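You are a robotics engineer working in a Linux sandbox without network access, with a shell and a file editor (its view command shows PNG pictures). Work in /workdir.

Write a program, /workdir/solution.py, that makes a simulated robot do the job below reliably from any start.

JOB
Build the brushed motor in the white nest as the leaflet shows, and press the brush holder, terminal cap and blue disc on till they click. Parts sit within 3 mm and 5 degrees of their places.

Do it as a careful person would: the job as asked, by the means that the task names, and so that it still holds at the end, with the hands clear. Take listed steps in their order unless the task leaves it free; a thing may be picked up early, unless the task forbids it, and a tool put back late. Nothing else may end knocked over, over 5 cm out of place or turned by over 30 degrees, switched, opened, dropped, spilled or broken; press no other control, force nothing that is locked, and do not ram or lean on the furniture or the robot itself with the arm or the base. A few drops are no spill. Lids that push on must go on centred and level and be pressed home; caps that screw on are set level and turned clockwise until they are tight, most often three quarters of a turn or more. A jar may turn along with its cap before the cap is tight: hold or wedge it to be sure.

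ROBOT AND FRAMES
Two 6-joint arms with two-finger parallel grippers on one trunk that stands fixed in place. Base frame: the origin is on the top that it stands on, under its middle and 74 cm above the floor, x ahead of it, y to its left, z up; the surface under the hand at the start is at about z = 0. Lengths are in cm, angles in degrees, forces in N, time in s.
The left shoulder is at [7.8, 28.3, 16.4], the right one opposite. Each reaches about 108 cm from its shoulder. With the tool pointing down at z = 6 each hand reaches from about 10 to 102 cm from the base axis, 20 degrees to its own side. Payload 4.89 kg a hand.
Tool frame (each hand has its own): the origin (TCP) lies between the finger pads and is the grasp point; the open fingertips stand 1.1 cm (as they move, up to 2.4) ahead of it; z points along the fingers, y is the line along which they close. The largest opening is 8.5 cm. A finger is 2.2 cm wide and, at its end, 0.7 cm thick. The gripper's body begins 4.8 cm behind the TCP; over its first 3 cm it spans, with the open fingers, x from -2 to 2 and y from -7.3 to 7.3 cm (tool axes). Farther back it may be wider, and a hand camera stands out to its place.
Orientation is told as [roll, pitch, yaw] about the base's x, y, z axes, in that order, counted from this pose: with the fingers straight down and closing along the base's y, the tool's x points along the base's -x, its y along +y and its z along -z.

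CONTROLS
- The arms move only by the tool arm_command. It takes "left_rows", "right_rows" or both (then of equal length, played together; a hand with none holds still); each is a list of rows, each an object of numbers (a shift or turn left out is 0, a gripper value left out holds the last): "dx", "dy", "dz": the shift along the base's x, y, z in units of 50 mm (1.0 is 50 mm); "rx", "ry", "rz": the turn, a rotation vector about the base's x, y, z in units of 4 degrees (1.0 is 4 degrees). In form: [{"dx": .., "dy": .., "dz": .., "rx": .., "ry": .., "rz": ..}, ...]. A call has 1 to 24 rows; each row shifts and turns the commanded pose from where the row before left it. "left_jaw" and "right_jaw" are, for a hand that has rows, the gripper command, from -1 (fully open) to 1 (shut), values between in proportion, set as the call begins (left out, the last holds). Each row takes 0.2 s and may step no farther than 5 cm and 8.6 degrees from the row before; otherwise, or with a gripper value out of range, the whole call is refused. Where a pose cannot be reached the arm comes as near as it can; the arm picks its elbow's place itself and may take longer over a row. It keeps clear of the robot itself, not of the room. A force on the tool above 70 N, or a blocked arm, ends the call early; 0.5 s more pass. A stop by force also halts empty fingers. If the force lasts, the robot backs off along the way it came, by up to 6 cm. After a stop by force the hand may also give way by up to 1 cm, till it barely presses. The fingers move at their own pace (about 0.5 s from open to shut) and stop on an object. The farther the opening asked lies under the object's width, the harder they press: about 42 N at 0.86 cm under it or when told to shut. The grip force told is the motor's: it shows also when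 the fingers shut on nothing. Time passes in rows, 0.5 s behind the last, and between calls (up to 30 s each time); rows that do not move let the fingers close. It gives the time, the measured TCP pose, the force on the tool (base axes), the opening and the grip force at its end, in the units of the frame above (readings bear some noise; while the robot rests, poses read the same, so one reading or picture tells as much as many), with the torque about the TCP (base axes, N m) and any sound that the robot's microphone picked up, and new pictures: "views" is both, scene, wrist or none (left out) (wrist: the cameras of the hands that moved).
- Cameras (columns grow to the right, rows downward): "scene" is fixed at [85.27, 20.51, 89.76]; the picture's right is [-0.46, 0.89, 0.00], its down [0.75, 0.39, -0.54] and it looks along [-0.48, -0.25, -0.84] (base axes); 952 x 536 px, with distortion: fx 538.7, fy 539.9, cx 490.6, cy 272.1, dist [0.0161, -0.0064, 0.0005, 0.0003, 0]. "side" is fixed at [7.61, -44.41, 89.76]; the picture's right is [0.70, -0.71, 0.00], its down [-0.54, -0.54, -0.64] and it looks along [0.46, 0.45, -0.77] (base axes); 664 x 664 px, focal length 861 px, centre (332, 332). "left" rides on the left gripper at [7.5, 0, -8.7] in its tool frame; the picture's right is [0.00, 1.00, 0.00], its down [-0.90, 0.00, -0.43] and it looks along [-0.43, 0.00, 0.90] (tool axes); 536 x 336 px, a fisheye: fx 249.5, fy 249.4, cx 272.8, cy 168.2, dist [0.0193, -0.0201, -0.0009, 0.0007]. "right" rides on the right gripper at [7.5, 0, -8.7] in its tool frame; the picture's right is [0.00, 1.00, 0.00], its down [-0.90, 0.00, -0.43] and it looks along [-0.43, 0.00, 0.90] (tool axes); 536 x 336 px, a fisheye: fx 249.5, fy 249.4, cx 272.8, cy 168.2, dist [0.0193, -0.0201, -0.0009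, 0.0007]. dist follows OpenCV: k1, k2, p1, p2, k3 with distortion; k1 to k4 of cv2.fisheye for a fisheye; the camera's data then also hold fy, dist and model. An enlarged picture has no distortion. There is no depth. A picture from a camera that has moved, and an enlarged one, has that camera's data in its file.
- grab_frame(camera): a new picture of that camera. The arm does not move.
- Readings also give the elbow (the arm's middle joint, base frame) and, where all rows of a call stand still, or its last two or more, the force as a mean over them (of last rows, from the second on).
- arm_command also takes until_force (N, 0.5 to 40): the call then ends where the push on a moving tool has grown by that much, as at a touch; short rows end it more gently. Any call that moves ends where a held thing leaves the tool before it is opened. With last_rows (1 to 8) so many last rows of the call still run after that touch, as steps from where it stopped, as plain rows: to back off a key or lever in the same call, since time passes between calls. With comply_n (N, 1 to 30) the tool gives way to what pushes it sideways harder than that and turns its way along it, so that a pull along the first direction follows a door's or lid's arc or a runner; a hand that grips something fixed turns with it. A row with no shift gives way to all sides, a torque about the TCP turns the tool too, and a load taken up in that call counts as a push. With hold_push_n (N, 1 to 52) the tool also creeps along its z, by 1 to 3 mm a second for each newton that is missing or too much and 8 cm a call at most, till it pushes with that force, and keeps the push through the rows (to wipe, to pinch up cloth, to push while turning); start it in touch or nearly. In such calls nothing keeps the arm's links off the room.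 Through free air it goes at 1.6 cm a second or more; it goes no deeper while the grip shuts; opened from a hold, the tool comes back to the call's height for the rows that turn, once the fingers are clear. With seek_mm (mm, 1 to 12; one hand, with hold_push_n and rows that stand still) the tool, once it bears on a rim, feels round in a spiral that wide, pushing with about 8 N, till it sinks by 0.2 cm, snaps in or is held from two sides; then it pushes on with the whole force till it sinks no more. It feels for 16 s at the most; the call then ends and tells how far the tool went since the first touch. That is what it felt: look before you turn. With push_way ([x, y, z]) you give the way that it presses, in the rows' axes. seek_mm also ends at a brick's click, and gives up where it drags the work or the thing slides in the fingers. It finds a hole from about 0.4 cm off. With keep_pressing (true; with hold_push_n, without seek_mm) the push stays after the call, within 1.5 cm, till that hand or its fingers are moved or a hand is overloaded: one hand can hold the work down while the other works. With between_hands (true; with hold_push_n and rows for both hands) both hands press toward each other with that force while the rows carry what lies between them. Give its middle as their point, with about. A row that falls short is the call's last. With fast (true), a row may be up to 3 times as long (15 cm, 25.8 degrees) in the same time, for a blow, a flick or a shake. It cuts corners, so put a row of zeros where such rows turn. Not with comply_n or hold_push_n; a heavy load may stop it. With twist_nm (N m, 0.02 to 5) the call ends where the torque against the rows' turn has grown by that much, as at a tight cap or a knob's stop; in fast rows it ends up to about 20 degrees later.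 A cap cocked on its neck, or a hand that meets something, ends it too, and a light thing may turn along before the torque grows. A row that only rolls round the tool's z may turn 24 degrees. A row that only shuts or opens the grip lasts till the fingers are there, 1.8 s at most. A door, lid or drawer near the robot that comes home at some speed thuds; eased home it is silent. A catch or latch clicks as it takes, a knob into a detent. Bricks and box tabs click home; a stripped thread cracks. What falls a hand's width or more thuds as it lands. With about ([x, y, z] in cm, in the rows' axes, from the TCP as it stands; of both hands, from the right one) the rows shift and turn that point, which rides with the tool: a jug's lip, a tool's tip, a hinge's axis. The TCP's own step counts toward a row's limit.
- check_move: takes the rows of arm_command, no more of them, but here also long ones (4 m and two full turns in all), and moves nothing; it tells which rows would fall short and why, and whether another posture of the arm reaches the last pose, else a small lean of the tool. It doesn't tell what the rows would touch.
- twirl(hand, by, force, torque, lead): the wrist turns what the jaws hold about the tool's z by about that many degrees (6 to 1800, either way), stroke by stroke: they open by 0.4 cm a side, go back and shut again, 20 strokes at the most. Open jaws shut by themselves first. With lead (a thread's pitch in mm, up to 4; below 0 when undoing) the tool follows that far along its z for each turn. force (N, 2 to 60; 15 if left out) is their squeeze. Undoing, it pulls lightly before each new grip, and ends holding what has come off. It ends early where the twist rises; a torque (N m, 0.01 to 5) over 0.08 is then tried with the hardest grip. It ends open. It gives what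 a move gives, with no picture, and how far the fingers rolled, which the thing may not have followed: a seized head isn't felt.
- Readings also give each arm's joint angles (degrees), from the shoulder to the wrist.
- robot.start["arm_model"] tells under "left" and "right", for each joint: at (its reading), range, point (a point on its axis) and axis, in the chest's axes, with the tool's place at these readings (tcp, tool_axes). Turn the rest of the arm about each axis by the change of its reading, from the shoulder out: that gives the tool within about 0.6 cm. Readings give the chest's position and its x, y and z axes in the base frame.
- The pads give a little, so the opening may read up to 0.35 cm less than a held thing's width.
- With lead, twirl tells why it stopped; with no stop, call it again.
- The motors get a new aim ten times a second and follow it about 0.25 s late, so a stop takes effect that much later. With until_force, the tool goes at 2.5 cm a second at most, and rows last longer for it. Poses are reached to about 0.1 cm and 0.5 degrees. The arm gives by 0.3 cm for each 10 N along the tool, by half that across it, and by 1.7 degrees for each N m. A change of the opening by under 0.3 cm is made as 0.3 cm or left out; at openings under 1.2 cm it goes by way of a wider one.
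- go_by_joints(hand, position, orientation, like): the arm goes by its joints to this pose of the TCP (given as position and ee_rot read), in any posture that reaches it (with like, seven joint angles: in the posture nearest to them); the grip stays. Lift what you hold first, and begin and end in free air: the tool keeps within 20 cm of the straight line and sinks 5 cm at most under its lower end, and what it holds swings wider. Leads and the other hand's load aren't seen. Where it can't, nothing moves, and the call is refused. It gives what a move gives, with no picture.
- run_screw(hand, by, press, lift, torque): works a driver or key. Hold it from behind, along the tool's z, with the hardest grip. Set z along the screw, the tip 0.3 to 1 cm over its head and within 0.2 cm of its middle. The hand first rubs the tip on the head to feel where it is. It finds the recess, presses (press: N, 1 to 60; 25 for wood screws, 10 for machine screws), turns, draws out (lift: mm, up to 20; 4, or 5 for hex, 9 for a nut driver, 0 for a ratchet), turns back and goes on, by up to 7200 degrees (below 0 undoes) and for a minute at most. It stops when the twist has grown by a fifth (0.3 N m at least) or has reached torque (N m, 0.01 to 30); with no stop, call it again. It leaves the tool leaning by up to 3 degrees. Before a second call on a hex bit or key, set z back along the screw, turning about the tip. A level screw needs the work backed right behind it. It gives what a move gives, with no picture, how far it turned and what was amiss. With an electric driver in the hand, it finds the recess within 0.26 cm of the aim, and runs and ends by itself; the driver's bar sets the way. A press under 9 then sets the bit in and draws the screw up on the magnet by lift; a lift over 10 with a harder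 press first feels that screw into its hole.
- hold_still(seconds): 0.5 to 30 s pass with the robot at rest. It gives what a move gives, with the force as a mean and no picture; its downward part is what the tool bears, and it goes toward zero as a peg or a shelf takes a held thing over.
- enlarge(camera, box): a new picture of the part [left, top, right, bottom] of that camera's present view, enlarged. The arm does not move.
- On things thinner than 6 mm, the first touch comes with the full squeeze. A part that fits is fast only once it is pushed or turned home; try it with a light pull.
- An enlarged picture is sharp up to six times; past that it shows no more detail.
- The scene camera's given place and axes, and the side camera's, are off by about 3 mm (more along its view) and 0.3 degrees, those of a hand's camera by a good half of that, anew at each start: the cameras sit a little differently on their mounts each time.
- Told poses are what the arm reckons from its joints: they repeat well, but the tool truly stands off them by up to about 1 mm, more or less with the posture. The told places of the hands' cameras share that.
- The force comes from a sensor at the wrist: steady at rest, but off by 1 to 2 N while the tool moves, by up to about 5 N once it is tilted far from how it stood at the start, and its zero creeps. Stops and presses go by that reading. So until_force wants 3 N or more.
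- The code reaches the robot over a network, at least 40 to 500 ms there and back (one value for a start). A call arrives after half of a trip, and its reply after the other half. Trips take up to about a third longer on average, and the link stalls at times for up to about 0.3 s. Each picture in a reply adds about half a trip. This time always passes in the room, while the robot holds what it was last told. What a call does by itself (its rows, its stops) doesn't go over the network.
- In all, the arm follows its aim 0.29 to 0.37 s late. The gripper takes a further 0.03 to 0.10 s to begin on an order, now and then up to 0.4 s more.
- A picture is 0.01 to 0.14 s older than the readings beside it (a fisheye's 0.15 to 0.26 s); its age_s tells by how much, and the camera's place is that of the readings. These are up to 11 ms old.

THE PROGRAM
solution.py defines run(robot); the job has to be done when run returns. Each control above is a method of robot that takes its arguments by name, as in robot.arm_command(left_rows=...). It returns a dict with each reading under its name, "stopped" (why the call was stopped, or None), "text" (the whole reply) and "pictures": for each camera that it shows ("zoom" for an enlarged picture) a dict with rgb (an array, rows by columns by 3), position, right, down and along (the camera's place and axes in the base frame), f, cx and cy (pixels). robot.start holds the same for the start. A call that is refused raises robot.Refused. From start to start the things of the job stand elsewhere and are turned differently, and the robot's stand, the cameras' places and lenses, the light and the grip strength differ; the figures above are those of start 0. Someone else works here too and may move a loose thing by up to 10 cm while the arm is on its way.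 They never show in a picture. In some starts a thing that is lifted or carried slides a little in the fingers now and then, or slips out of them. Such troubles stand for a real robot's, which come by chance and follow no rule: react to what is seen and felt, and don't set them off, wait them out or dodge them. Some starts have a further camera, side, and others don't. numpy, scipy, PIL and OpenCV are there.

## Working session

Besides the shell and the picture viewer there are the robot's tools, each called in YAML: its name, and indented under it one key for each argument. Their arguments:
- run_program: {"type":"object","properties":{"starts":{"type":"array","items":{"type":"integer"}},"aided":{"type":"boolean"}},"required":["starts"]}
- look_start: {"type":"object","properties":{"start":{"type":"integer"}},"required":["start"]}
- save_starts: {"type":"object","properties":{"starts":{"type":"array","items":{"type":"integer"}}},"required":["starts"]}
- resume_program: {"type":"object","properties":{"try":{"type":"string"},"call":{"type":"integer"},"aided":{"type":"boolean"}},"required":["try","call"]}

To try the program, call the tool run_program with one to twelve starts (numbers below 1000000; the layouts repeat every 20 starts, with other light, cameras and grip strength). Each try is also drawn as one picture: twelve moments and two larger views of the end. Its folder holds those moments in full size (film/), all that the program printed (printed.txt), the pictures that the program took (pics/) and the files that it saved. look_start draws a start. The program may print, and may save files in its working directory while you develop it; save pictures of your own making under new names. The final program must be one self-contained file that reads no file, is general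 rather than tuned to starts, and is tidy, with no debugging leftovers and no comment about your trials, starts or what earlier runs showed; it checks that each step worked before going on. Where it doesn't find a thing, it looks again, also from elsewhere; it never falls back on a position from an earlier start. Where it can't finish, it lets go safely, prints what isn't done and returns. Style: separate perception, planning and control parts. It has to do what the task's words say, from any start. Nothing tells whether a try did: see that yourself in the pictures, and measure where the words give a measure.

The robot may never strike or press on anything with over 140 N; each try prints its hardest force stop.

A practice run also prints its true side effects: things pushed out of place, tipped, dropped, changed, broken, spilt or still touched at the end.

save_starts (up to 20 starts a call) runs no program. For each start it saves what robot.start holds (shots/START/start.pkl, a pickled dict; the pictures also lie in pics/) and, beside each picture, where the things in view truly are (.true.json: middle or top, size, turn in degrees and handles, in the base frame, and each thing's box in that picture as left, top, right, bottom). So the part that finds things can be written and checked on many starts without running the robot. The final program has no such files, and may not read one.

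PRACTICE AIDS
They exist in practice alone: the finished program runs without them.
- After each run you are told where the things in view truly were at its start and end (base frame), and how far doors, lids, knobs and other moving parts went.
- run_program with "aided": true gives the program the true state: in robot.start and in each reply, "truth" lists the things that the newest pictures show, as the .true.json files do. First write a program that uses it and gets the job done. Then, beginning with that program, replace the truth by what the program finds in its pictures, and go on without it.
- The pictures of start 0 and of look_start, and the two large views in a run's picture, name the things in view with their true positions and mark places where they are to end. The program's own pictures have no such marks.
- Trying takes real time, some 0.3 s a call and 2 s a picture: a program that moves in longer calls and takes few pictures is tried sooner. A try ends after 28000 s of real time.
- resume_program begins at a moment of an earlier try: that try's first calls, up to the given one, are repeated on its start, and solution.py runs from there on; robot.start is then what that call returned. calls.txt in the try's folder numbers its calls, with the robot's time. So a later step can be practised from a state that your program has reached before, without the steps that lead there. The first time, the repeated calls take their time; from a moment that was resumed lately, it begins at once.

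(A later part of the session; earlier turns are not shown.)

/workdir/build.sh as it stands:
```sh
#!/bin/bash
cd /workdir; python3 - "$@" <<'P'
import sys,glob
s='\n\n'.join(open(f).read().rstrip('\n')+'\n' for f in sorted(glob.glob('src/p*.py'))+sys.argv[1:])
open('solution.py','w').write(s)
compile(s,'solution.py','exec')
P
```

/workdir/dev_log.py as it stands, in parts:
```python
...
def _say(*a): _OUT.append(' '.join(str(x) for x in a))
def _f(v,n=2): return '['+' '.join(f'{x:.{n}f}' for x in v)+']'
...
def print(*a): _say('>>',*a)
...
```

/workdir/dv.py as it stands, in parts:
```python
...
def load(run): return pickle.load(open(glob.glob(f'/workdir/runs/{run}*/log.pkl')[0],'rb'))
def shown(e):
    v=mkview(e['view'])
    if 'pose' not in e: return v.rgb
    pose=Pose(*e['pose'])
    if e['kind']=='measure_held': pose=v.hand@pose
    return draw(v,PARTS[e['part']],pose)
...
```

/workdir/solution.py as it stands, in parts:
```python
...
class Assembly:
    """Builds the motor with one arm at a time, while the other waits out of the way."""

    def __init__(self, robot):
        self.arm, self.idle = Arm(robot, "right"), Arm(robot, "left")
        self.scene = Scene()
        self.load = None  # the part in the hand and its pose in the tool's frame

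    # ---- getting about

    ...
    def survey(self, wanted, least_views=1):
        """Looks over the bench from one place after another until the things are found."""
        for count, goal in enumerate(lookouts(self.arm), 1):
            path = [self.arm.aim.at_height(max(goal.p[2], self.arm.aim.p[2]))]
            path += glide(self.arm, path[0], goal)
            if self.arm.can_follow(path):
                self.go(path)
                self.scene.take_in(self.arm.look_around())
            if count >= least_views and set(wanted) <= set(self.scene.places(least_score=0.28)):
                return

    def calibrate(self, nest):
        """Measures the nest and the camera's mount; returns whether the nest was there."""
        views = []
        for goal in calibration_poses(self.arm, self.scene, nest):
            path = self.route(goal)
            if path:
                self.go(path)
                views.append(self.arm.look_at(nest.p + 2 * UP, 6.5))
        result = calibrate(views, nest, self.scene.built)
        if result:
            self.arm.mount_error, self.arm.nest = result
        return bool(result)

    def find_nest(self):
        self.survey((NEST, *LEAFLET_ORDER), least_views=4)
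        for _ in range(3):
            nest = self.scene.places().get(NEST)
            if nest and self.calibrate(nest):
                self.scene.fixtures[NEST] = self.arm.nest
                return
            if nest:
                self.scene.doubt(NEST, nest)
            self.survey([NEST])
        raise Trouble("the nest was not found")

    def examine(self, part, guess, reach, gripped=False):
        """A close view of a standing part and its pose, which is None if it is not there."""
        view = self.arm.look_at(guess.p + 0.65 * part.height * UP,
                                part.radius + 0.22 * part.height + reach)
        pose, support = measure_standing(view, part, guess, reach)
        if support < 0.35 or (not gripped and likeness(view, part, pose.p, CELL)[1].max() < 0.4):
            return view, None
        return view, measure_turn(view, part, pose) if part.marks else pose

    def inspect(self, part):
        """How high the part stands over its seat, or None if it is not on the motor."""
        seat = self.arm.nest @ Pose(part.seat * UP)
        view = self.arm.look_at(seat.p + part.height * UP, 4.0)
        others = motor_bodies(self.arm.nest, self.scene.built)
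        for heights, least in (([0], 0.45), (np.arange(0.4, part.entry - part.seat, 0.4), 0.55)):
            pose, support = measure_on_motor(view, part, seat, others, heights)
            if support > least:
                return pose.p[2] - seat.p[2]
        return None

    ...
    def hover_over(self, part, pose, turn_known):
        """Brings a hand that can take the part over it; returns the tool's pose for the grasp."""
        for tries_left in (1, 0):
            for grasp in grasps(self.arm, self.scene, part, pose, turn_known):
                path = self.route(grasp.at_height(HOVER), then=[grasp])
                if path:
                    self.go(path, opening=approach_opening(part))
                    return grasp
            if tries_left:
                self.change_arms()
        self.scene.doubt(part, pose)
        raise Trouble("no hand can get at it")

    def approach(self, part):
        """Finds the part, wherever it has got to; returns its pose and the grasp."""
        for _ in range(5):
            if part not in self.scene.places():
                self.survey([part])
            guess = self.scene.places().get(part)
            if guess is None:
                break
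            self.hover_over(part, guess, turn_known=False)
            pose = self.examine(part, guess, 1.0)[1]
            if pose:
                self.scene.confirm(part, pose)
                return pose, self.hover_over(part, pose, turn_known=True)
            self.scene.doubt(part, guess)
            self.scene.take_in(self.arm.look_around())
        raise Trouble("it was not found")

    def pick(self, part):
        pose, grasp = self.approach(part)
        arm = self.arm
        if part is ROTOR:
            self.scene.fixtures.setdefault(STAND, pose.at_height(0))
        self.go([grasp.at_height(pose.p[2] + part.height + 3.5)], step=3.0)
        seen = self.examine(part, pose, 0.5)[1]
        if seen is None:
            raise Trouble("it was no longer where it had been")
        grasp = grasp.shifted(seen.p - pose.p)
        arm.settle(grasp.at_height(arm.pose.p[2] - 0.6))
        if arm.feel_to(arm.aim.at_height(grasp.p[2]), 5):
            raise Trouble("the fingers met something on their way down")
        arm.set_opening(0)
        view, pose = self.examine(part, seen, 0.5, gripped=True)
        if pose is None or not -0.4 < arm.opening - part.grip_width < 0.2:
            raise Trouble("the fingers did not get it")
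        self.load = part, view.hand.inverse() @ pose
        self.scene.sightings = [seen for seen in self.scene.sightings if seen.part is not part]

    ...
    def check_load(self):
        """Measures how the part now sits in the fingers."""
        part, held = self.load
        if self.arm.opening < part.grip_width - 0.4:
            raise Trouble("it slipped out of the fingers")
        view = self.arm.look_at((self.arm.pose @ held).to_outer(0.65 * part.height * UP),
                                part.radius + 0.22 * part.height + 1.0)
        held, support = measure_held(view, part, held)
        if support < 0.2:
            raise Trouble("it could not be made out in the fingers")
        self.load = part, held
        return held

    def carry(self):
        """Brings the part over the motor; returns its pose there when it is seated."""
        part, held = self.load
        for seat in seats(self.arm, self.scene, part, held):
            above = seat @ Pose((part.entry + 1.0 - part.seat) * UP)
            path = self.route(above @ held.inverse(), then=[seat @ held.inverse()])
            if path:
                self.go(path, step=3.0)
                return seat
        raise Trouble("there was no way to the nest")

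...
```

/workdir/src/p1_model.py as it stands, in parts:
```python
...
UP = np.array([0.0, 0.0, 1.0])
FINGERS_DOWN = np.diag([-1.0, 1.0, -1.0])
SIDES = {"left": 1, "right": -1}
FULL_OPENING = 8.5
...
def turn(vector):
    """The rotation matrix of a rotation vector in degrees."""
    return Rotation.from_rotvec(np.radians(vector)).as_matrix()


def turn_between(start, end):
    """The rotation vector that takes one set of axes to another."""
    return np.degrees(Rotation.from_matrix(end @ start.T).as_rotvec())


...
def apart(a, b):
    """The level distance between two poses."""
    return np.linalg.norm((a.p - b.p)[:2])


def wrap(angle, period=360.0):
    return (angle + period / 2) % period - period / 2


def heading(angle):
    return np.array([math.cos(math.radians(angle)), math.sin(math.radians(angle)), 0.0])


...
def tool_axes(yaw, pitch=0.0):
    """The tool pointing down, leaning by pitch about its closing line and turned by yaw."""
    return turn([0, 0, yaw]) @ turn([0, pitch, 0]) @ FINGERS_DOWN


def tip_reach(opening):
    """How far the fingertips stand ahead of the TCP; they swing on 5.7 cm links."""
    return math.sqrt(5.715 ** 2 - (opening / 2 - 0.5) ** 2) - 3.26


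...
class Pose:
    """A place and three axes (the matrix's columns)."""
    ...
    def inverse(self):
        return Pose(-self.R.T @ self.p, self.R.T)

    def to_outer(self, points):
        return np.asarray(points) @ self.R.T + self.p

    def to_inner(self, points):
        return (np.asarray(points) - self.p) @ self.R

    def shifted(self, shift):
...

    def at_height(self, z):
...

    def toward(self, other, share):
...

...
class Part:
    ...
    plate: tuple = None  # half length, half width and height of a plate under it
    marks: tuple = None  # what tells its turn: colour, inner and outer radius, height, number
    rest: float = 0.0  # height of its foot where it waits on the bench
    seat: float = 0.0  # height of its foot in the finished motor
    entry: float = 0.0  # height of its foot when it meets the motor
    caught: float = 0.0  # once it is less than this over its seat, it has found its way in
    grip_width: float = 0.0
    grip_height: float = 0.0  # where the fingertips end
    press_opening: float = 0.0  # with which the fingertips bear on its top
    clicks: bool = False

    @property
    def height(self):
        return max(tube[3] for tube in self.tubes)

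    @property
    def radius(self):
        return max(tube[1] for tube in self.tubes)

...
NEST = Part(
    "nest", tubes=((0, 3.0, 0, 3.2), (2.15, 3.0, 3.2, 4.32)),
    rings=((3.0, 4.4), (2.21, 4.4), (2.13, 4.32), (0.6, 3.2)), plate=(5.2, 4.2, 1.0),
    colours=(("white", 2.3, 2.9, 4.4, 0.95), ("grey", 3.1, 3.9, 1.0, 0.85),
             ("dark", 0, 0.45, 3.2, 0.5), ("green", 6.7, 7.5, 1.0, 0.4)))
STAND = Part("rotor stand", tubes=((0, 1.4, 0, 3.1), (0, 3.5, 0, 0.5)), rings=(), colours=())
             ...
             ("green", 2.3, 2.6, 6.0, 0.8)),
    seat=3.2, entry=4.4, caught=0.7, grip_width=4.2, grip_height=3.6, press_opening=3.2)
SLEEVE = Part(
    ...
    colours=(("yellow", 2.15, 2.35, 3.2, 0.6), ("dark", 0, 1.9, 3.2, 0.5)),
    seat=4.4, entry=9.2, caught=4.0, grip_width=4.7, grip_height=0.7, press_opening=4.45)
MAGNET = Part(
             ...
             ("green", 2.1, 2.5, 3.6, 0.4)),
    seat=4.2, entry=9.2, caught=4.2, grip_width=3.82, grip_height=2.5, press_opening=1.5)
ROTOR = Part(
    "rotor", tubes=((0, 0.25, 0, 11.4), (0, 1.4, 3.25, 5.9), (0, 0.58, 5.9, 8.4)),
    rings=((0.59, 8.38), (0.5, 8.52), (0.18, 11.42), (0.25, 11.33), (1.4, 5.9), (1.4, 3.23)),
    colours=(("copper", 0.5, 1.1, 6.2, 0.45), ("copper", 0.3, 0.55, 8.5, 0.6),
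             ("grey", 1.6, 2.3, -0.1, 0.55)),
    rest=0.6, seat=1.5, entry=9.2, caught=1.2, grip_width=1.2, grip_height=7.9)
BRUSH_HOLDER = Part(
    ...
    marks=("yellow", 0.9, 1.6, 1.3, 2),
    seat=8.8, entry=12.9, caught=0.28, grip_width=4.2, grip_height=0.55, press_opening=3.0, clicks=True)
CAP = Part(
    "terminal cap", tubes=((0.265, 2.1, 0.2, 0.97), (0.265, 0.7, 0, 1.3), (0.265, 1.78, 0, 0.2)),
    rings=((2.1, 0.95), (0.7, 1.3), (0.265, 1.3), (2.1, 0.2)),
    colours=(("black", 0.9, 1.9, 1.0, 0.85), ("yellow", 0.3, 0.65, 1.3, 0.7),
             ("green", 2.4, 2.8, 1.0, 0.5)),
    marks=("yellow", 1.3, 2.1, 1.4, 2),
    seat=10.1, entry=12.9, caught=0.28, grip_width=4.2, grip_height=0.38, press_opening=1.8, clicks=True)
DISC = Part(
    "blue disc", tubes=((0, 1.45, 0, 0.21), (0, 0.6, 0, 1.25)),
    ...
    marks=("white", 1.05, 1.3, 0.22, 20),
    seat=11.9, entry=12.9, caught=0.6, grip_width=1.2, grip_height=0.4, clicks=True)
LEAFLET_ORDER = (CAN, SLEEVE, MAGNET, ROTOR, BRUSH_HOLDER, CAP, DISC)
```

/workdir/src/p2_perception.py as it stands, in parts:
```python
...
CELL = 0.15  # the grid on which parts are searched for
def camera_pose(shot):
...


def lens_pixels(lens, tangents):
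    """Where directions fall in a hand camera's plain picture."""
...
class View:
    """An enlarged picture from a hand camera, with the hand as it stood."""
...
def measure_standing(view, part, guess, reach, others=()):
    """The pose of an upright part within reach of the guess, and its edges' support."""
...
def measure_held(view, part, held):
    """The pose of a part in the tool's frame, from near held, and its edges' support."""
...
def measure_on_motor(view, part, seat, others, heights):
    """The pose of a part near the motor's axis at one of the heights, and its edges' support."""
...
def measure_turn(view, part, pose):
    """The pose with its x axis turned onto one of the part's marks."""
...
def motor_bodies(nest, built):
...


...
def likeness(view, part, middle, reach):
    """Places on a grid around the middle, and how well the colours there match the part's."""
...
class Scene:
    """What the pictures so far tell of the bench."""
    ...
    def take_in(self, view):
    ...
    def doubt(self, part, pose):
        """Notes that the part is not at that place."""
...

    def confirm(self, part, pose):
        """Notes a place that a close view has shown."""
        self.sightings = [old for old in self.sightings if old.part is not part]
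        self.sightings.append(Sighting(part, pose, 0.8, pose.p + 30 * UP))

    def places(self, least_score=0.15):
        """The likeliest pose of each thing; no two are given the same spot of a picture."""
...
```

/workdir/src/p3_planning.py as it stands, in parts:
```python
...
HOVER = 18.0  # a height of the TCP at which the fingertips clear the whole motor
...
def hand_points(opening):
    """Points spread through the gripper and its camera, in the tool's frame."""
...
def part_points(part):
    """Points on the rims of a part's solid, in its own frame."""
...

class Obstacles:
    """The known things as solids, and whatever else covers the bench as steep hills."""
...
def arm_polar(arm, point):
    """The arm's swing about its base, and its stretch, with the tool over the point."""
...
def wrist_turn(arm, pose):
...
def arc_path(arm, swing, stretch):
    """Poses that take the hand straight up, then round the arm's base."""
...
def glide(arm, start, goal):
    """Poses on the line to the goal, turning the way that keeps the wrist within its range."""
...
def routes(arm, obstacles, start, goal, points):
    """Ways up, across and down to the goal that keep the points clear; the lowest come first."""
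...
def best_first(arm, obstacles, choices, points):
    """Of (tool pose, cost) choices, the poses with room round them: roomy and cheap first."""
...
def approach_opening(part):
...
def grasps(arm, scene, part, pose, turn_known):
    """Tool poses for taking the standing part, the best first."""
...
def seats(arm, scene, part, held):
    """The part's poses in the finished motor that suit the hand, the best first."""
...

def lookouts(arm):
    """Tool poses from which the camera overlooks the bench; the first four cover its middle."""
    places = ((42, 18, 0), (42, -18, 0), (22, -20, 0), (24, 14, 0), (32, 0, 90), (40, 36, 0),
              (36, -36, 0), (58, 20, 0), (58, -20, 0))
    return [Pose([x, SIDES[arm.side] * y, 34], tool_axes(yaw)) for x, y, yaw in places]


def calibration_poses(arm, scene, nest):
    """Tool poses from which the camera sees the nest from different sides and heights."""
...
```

```bash
cd /workdir && cat > src/p4_control.py <<'P'
# ======================================================================================
# Control: moving, gripping and taking pictures
# ======================================================================================

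ROW_SHIFT, ROW_TURN, MOST_ROWS = 5.0, 4.0, 24  # the rows' units, and rows in a call
GIVE = 0.033  # how far the arm yields along the tool, for each newton


class Trouble(Exception):
    """A step did not work."""


def row(shift=(0, 0, 0), rotation=(0, 0, 0)):
    values = [*np.divide(shift, ROW_SHIFT), *np.divide(rotation, ROW_TURN)]
    return dict(zip(("dx", "dy", "dz", "rx", "ry", "rz"), map(float, values)))


def rows_between(start, end, step, turn_step):
    shift, rotation = end.p - start.p, turn_between(start.R, end.R)
    count = math.ceil(max(np.linalg.norm(shift) / step, np.linalg.norm(rotation) / turn_step, 1))
    return [row(shift / count, rotation / count)] * count


class Arm:
    """One arm with its gripper and its camera."""

    def __init__(self, robot, side):
        self.robot, self.side = robot, side
        self.base = np.array([*robot.start["arm_model"][side]["point"][0][:2], 0.0])
        self.reading = robot.start
        self.aim = self.pose
        self.lens = robot.start["pictures"][side]
        self.mounts = [self.pose.inverse() @ camera_pose(self.lens)]  # as told with each picture
        self.mount_error = Pose([0, 0, 0])
        self.nest = None  # where this arm's own readings put the nest
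        self.clicks = 0

    @property
    def pose(self):
        angles = self.reading[f"{self.side}_ee_rot"]
        axes = Rotation.from_euler("xyz", angles, degrees=True).as_matrix() @ FINGERS_DOWN
        return Pose(self.reading[f"{self.side}_position"], axes)

    @property
    def opening(self):
        return self.reading[f"{self.side}_opening"]

    @property
    def force(self):
        return np.array(self.reading[f"{self.side}_contact_force"])

    @property
    def camera_on_tool(self):
        return Pose(np.median([mount.p for mount in self.mounts], axis=0),
                    Rotation.from_matrix([mount.R for mount in self.mounts]).mean().as_matrix())

    def call(self, control, **arguments):
        try:
            return getattr(self.robot, control)(**arguments)
        except self.robot.Refused as refusal:
            raise Trouble(f"{control} was refused: {refusal}") from refusal

    def command(self, rows, opening=None, **options):
        """Sends one call and keeps track of the commanded pose; returns why it stopped."""
        if opening is not None:
            options[f"{self.side}_jaw"] = float(np.clip(1 - 2 * opening / FULL_OPENING, -1, 1))
        self.reading = self.call("arm_command", **{f"{self.side}_rows": rows}, **options)
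        self.clicks += any("heard" in line and ("snap" in line or "click" in line)
                           for line in self.reading["text"].splitlines())
        for r in rows:
            self.aim = Pose(self.aim.p + ROW_SHIFT * np.array([r["dx"], r["dy"], r["dz"]]),
                            turn(ROW_TURN * np.array([r["rx"], r["ry"], r["rz"]])) @ self.aim.R)
        # The joints land a little beside their aim, so small differences are averaged.
        measured = self.pose
        gap = measured.p - self.aim.p
        twist = np.linalg.norm(turn_between(self.aim.R, measured.R))
        self.aim = Pose(self.aim.p + gap * np.where(abs(gap) < 0.15, 0.3, 1.0),
                        self.aim.toward(measured, 0.3 if twist < 1 else 1.0).R)
        return self.reading["stopped"]

    def follow(self, path, step=4.0, opening=None, rest_between=True):
        """Goes through the poses in free air and comes to rest."""
        rows, here = [], self.aim
        for pose in path:
            if np.linalg.norm([pose.p - here.p, turn_between(here.R, pose.R)]) > 0.01:
                rows += rows_between(here, pose, step, 8.0) + [row()] * rest_between
                here = pose
        rows.append(row())
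        for first in range(0, len(rows), MOST_ROWS):
            if self.command(rows[first:first + MOST_ROWS], opening):
                raise Trouble(self.reading["stopped"])
        if 0.3 < np.linalg.norm(self.pose.p - here.p) < 3:
            self.command(rows_between(self.aim, here, step, 8.0) + [row()])
        if np.linalg.norm(self.pose.p - here.p) > 0.5:
            raise Trouble(f"the {self.side} arm did not get where it was sent")

    def can_follow(self, path):
        """Whether the arm reaches all of the path without meeting the robot itself."""
        rows = []
        for start, end in zip([self.aim, *path], path):
            rows += rows_between(start, end, 200.0, 180.0)
        try:
            reply = self.call("check_move", **{f"{self.side}_rows": rows})
        except Trouble:
            return False
        return "fall short" not in reply["text"]

    def feel_to(self, pose, force):
        """Goes straight to the pose until something pushes back; returns whether it did."""
        length = np.linalg.norm(pose.p - self.aim.p)
        rows = rows_between(self.aim, pose, max(0.25, length / (MOST_ROWS - 1)), 2.0)
        return bool(self.command(rows, until_force=force))

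    def push(self, force):
        """Presses straight down with a steady force, giving way to what pushes sideways."""
        aside = np.clip(0.012 * self.force * [1, 1, 0], -0.1, 0.1) * (self.force[2] > 10)
        self.command([row(aside)] + [row()] * 5, hold_push_n=force, push_way=[0, 0, -1])

    def seek(self):
        """Presses down lightly and feels round in a spiral until the tool sinks."""
        self.command([row()] * 2, hold_push_n=8, seek_mm=5, push_way=[0, 0, -1])

    def ease_off(self):
        """Takes back a push, which outlasts the call that made it."""
        for _ in range(5):
            if self.force[2] < 3.5:
                break
            self.command([row(GIVE * self.force[2] * UP), row()])

    def set_opening(self, opening):
        self.command([row()], opening)

    def picture(self, u, v, half):
        """An enlarged view; u, v and half are tangents of angles from the camera's axis."""
        height, width = self.lens["rgb"].shape[:2]
        ends = lens_pixels(self.lens, np.array([[u - half, v], [u + half, v]]))
        left = float(np.clip(ends[0, 0], 0, width - 20))
        right = float(np.clip(ends[1, 0], left + 16, width))
        middle = float(np.clip(ends[:, 1].mean(), 6, height - 6))
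        reply = self.call("enlarge", camera=self.side, box=[left, middle - 6, right, middle + 6])
        shot = reply["pictures"]["zoom"]
        self.mounts.append(self.pose.inverse() @ camera_pose(shot))
        hand = camera_pose(shot) @ self.camera_on_tool.inverse()
        return View(shot, self.mount_error, hand, self.opening)

    def look_at(self, point, radius):
        """An enlarged view of a ball around the point."""
        x, y, z = (self.pose @ self.camera_on_tool).to_inner(point)
        return self.picture(x / z, y / z, radius * math.hypot(x, y, z) / z ** 2)

    def look_around(self):
        """A wide view of the bench under and around the hand."""
        return self.picture(0.0, -0.55, 0.72)
P
cat > src/p5_job.py <<'P'
# ======================================================================================
# The job: one part after the other, each step checked
# ======================================================================================

SEATED = 0.2  # a part that stands less than this over its seat is home
ATTEMPTS = 6  # for each part


class Assembly:
    """Builds the motor with one arm at a time, while the other waits out of the way."""

    def __init__(self, robot):
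        self.arm, self.idle = Arm(robot, "right"), Arm(robot, "left")
        self.scene = Scene()
        self.load = None  # the part in the hand and its pose in the tool's frame
        self.taken_from = None  # the tool's pose when it gripped that part

    # ---- getting about

    def park(self, arm):
        arm.follow(arc_path(arm, 140 * SIDES[arm.side], 52), 4.8, rest_between=False)

    def change_arms(self):
        self.park(self.arm)
        self.arm, self.idle = self.idle, self.arm
        self.arm.follow(arc_path(self.arm, *arm_polar(self.arm, [32, 0, 0])), 4.8, rest_between=False)
        if self.arm.nest is None and not self.calibrate(self.scene.fixtures[NEST]):
            self.arm.nest = self.idle.nest

    def travel(self, goal, then=(), **options):
        """Takes a clear way to the goal if the arm reaches it and the poses after it."""
        points, leave_out = hand_points(self.arm.opening), ()
        if self.load:
            part, held = self.load
            points, leave_out = np.vstack([points, held.to_outer(part_points(part))]), (part,)
        for path in routes(self.arm, Obstacles(self.scene, leave_out), self.arm.aim, goal, points):
            if self.arm.can_follow([*path, *then]):
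                self.arm.follow(path, **options)
                return True
        return False

    def rise(self):
        if self.arm.aim.p[2] < HOVER:
            self.arm.follow([self.arm.aim.at_height(HOVER)], step=3.0)

    # ---- looking

    def survey(self, wanted, least_views=1):
        """Looks over the bench from one place after another until the things are found."""
        for count, goal in enumerate(lookouts(self.arm), 1):
            path = [self.arm.aim.at_height(max(goal.p[2], self.arm.aim.p[2]))]
            path += glide(self.arm, path[0], goal)
            if self.arm.can_follow(path):
                self.arm.follow(path)
                self.scene.take_in(self.arm.look_around())
            if count >= least_views and set(wanted) <= set(self.scene.places(least_score=0.28)):
                return

    def calibrate(self, nest):
        """Measures the nest and the camera's mount; returns whether the nest was there."""
        views = [self.arm.look_at(nest.p + 2 * UP, 6.5)
                 for goal in calibration_poses(self.arm, self.scene, nest) if self.travel(goal)]
        result = calibrate(views, nest, self.scene.built)
        if result:
            self.arm.mount_error, self.arm.nest = result
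        return bool(result)

    def find_nest(self):
        self.survey((NEST, *LEAFLET_ORDER), least_views=4)
        for _ in range(3):
            nest = self.scene.places().get(NEST)
            if nest and self.calibrate(nest):
                self.scene.fixtures[NEST] = self.arm.nest
                return
            if nest:
                self.scene.doubt(NEST, nest)
            self.survey([NEST])
        raise Trouble("the nest was not found")

    def examine(self, part, guess, reach, gripped=False):
        """A close view of a standing part and its pose, which is None if it is not there."""
        view = self.arm.look_at(guess.p + 0.65 * part.height * UP,
                                part.radius + 0.22 * part.height + reach)
        pose, support = measure_standing(view, part, guess, reach)
        if support < 0.35 or (not gripped and likeness(view, part, pose.p, CELL)[1].max() < 0.4):
            return view, None
        return view, measure_turn(view, part, pose) if part.marks else pose

    def inspect(self, part):
        """How high the part stands over its seat, or None if it is not on the motor."""
        seat = self.arm.nest @ Pose(part.seat * UP)
        others = motor_bodies(self.arm.nest, self.scene.built)
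        for goal in inspection_poses(self.arm):
            if apart(self.arm.aim, goal) + abs(wrap(self.arm.aim.yaw - goal.yaw)) > 1:
                if not self.travel(goal):
                    continue
            view = self.arm.look_at(seat.p + part.height * UP, 4.0)
            for heights in ([0], np.arange(0.3, part.entry - part.seat + 0.2, 0.3)):
                pose, support = measure_on_motor(view, part, seat, others, heights)
                if support > 0.5:
                    return pose.p[2] - seat.p[2]
        return None

    # ---- taking a part

    def hover_over(self, part, pose, turn_known):
        """Brings a hand that can take the part over it; returns the tool's pose for the grasp."""
        for tries_left in (1, 0):
            for grasp in grasps(self.arm, self.scene, part, pose, turn_known):
                if self.travel(grasp.at_height(HOVER), [grasp], opening=approach_opening(part)):
                    return grasp
            if tries_left:
                self.change_arms()
        self.scene.doubt(part, pose)
        raise Trouble("no hand can get at it")

    def approach(self, part):
        """Finds the part, wherever it has got to; returns its pose and the grasp."""
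        for _ in range(5):
            if part not in self.scene.places():
                self.survey([part])
            guess = self.scene.places().get(part)
            if guess is None:
                break
            self.hover_over(part, guess, turn_known=False)
            pose = self.examine(part, guess, 1.0)[1]
            if pose:
                self.scene.confirm(part, pose)
                return pose, self.hover_over(part, pose, turn_known=True)
            self.scene.doubt(part, guess)
            self.scene.take_in(self.arm.look_around())
        raise Trouble("it was not found")

    def pick(self, part):
        pose, grasp = self.approach(part)
        arm = self.arm
        if part is ROTOR:
            self.scene.fixtures.setdefault(STAND, pose.at_height(0))
        arm.follow([grasp.at_height(pose.p[2] + part.height + 3.5)], step=3.0)
        seen = self.examine(part, pose, 0.5)[1]
        if seen is None:
            raise Trouble("it was no longer where it had been")
        grasp = grasp.shifted(seen.p - pose.p)
        arm.follow([grasp.at_height(arm.aim.p[2] - 0.6)])
        if arm.feel_to(grasp, 5):
            raise Trouble("the fingers met something on their way down")
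        arm.set_opening(0)
        view, pose = self.examine(part, seen, 0.5, gripped=True)
        if pose is None or not -0.4 < arm.opening - part.grip_width < 0.2:
            raise Trouble("the fingers did not get it")
        self.load, self.taken_from = (part, view.hand.inverse() @ pose), view.hand
        self.scene.forget(part)

    def holds_load(self):
        return self.load is not None and self.arm.opening > self.load[0].grip_width - 0.4

    def check_load(self):
        """Measures how the part now sits in the fingers."""
        part, held = self.load
        if not self.holds_load():
            raise Trouble("it slipped out of the fingers")
        view = self.arm.look_at((self.arm.pose @ held).to_outer(0.65 * part.height * UP),
                                part.radius + 0.22 * part.height + 1.0)
        held, support = measure_held(view, part, held)
        if support < 0.3:
            raise Trouble("it could not be made out in the fingers")
        self.load = part, held
        return held

    # ---- fitting a part

    def carry(self):
        """Brings the part over the motor; returns its pose there when it is seated."""
        part, held = self.load
        for seat in seats(self.arm, self.scene, part, held):
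            above = seat @ Pose((part.entry + 1.0 - part.seat) * UP)
            if self.travel(above @ held.inverse(), [seat @ held.inverse()], step=3.0):
                return seat
        raise Trouble("there was no way to the nest")

    def height_over(self, seat):
        """How high the part in the hand is over its seat."""
        if not self.holds_load():
            raise Trouble("it slipped out of the fingers")
        return (self.arm.pose @ self.load[1]).p[2] - seat.p[2]

    def lower(self, seat):
        """Lines the part up with the motor and lets it down until it has found its way in."""
        part = self.load[0]
        for _ in range(3):
            tool = seat @ self.check_load().inverse()
            above = tool.shifted((part.entry + 0.3 - part.seat) * UP)
            self.arm.follow([above.shifted(0.7 * UP), above], step=1.0)
            self.arm.feel_to(tool.shifted(-0.5 * UP), 8)
            if self.height_over(seat) > part.caught:
                self.arm.seek()
            if self.height_over(seat) <= part.caught:
                return
            self.arm.ease_off()
            self.arm.follow([self.arm.aim.at_height(above.p[2] + 0.7)], step=1.0)
        raise Trouble("it did not find its way in")

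    def press(self, forces, floor):
        """Presses harder and harder until it clicks, or the tool has sunk to the floor."""
        clicks = self.arm.clicks
        for force in forces:
            if self.arm.clicks > clicks or self.arm.pose.p[2] < floor:
                break
            self.arm.push(force)

    def let_go(self, opening):
        self.arm.ease_off()
        self.arm.set_opening(opening)
        self.load = None
        self.rise()

    def insert(self, part):
        seat = self.carry()
        clicks = self.arm.clicks
        self.lower(seat)
        if part.clicks and self.arm.clicks == clicks:
            self.press((15, 25, 35, 45), (seat @ self.load[1].inverse()).p[2] - 0.15)
        self.let_go(approach_opening(part))

    def press_from_above(self, part, height):
        """Presses with the fingertips on the top of a part that is not yet home."""
        for tool in press_poses(self.arm, self.scene, part):
            if self.travel(tool.at_height(HOVER), [tool], opening=part.press_opening):
                self.arm.follow([tool.shifted((height + 0.8) * UP)], step=2.0)
                self.arm.feel_to(tool.shifted(-0.5 * UP), 8)
                self.press((20, 30, 40, 52) if part.clicks else (12,), tool.p[2] - 0.4)
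                self.arm.ease_off()
                return self.rise()
        raise Trouble("there was no way to press on it")

    def free_hand(self, part):
        """Sets down what the hand still holds, where it came from, and lifts the hand clear."""
        self.arm.ease_off()
        if self.holds_load():
            self.travel(self.taken_from.shifted((3.5 if part is ROTOR else 1) * UP), step=3.0)
            self.arm.feel_to(self.taken_from.shifted(-UP), 5)
        self.let_go(max(approach_opening(part), self.arm.opening))

    def fit(self, part):
        """Fits the part; after a mishap it goes on from wherever the part is then."""
        clicks, height = self.arm.clicks + self.idle.clicks, None
        for _ in range(ATTEMPTS):
            try:
                if height is None:
                    self.pick(part)
                    self.insert(part)
                else:
                    self.press_from_above(part, height)
            except Trouble as trouble:
                print(f"The {part.name} needs another attempt: {trouble}.")
                self.free_hand(part)
                self.scene.take_in(self.arm.look_around())
                if height is None and part in self.scene.places(least_score=0.4):
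                    continue
            height = self.inspect(part)
            clicked = self.arm.clicks + self.idle.clicks > clicks
            if height is not None and height < SEATED and (clicked or not part.clicks):
                self.scene.built.append(part)
                return
        raise Trouble(f"the {part.name} could not be fitted")

    def build(self):
        self.park(self.idle)
        self.find_nest()
        for part in LEAFLET_ORDER:
            self.fit(part)


def run(robot):
    assembly = Assembly(robot)
    try:
        assembly.build()
    except Trouble as trouble:
        print(f"Stopped: {trouble}.")
    missing = [part.name for part in LEAFLET_ORDER if part not in assembly.scene.built]
    print(f"Not done: {', '.join(missing)}." if missing else "The motor is built.")
P
python3 - <<'P'
def sub(f,a,b):
    s=open(f).read(); assert s.count(a)==1,(f,a,s.count(a)); open(f,'w').write(s.replace(a,b))
f='/workdir/src/p3_planning.py'
sub(f,'''def lookouts(arm):''','''def press_poses(arm, scene, part):
    """Tool poses with the fingertips on the seated part's top, the best first."""
    place = arm.nest.to_outer((part.seat + part.press_height + tip_reach(part.press_opening)) * UP)
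    # The fingers stand on both sides of the cap's tabs.
    choices = [(Pose(place, tool_axes(arm.nest.yaw + yaw)), 0)
               for yaw in range(0, 360, 180 if part is CAP else 30)]
    obstacles = Obstacles(scene, leave_out=(part, NEST, *scene.built))
    return best_first(arm, obstacles, choices, hand_points(part.press_opening))


def inspection_poses(arm):
    """Tool poses from which the camera sees the motor's top; the first is the nearest."""
    place, swing = arm.nest.at_height(HOVER).p, arm_polar(arm, arm.nest.p)[0]
    wrist = wrist_turn(arm, arm.aim)
    return [Pose(place, tool_axes(arm.aim.yaw)),
            Pose(place, tool_axes(swing + wrist - math.copysign(90, wrist)))]


def lookouts(arm):''')
f='/workdir/src/p1_model.py'
sub(f,'''    press_opening: float = 0.0  # with which the fingertips bear on its top
''','''    press_opening: float = 0.0  # with which the fingertips bear on its top
    press_height: float = 0.0  # where they bear
''')
sub(f,'press_opening=3.2)','press_opening=3.2,\n    press_height=6.0)')
sub(f,'press_opening=4.45)','press_opening=4.45,\n    press_height=3.2)')
sub(f,'press_opening=1.5)','press_opening=1.5,\n    press_height=3.6)')
sub(f,'grip_height=7.9)','grip_height=7.9,\n    press_height=11.4)')
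sub(f,'press_opening=3.0, clicks=True)','press_opening=3.0,\n    press_height=1.5, clicks=True)')
sub(f,'press_opening=1.8, clicks=True)','press_opening=1.8,\n    press_height=0.97, clicks=True)')
sub(f,'grip_height=0.4, clicks=True)','grip_height=0.4,\n    press_height=1.3, clicks=True)')
f='/workdir/src/p2_perception.py'
sub(f,'''    def confirm(self, part, pose):
        """Notes a place that a close view has shown."""
        self.sightings = [old for old in self.sightings if old.part is not part]
''','''    def forget(self, part):
        self.sightings = [old for old in self.sightings if old.part is not part]

    def confirm(self, part, pose):
        """Notes a place that a close view has shown."""
        self.forget(part)
''')
P
cat > dev_x.py <<'P'
# test: deliberate offsets -> seek ; no in-grip press -> top press
_carry=Assembly.carry
_rng=np.random.default_rng(1)
def _c(self):
    s=_carry(self); d=0.25*heading(_rng.uniform(0,360)); _say('OFFSET',_f(d)); return s.shifted(d)
Assembly.carry=_c
_seek=Arm.seek
def _s(self):
    _seek(self); _say('SEEK',[l for l in self.reading['text'].splitlines() if not l.startswith(('left','right','chest','time'))])
Arm.seek=_s
_press=Assembly.press
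def _p(self,forces,floor):
    if forces[0]!=15: _press(self,forces,floor)
Assembly.press=_p
P
./build.sh dev_log.py dev_x.py
```

```text
(no output)
```

run_program:
  starts: [2,3]

```text
start 2: the program ran to its end; ended at 344 s after 220 calls; force stops 0; side effects: none; picture: runs/016_start2/film.png
truly, at the start (base frame, cm): large motor can middle [20.3, 19.0, 3.0], turned 128.0 degrees; flux sleeve middle [10.7, 14.9, 1.6], turned -15.0 degrees; ferrite magnet ring middle [25.7, 31.6, 1.8], turned 60.0 degrees; large wound rotor middle [22.0, -9.0, 6.3], turned -90.0 degrees; brush holder middle [27.6, -1.9, 0.8], turned 37.0 degrees; terminal cap middle [22.6, -19.1, 0.8], turned -46.0 degrees; speed sensor disc middle [14.3, -5.1, 0.7], turned 23.0 degrees; parts bin middle [50.5, 53.0, 3.0], turned -93.0 degrees; leaflet middle [43.4, 4.2, 13.3], turned -94.0 degrees
truly, at the end (base frame, cm): large motor can middle [17.0, 5.0, 6.2], turned 114.0 degrees; flux sleeve middle [17.0, 4.9, 6.0], turned -30.0 degrees; ferrite magnet ring middle [17.0, 5.0, 6.0], turned 79.0 degrees; large wound rotor middle [17.0, 4.9, 7.2], turned -59.0 degrees; brush holder middle [17.0, 5.0, 9.6], turned 93.0 degrees; terminal cap middle [17.0, 5.0, 10.9], turned 90.0 degrees; speed sensor disc middle [17.0, 4.9, 12.6], turned 24.0 degrees; leaflet middle [43.4, 4.2, 13.3], turned -94.0 degrees
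The magnet ring needs another attempt: it was no longer where it had been.

start 3: the program ran to its end; ended at 443 s after 283 calls; force stops 0; side effects: none; picture: runs/016_start3/film.png
truly, at the start (base frame, cm): large motor can middle [25.9, 20.4, 3.0], turned 95.0 degrees; flux sleeve middle [45.4, 22.1, 1.6], turned 94.0 degrees; ferrite magnet ring middle [26.5, -5.3, 1.8], turned 80.0 degrees; large wound rotor middle [42.0, -19.0, 6.3], turned -90.0 degrees; brush holder middle [47.8, -10.1, 0.8], turned -177.0 degrees; terminal cap middle [38.2, 9.2, 0.8], turned 17.0 degrees; speed sensor disc middle [35.6, -28.1, 0.7], turned 169.0 degrees; leaflet middle [65.5, -0.1, 13.3], turned -89.0 degrees; parts bin middle [70.5, 43.0, 3.0], turned -93.0 degrees; parts bin middle [70.5, -53.0, 3.0], turned -87.0 degrees
truly, at the end (base frame, cm): large motor can middle [37.0, -5.0, 6.2], turned 69.0 degrees; flux sleeve middle [37.0, -5.0, 6.0], turned 83.0 degrees; ferrite magnet ring middle [37.0, -5.0, 6.0], turned 64.0 degrees; large wound rotor middle [37.0, -5.0, 7.2], turned -65.0 degrees; brush holder middle [37.0, -5.0, 9.6], turned -89.0 degrees; terminal cap middle [37.0, -5.0, 10.9], turned 99.0 degrees; speed sensor disc middle [37.0, -5.0, 12.6], turned -162.0 degrees; leaflet middle [65.5, -0.1, 13.3], turned -89.0 degrees
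The rotor needs another attempt: stopped in row 5 (right hand): the held thing left the tool; the commanded pose is now the measured one.
```

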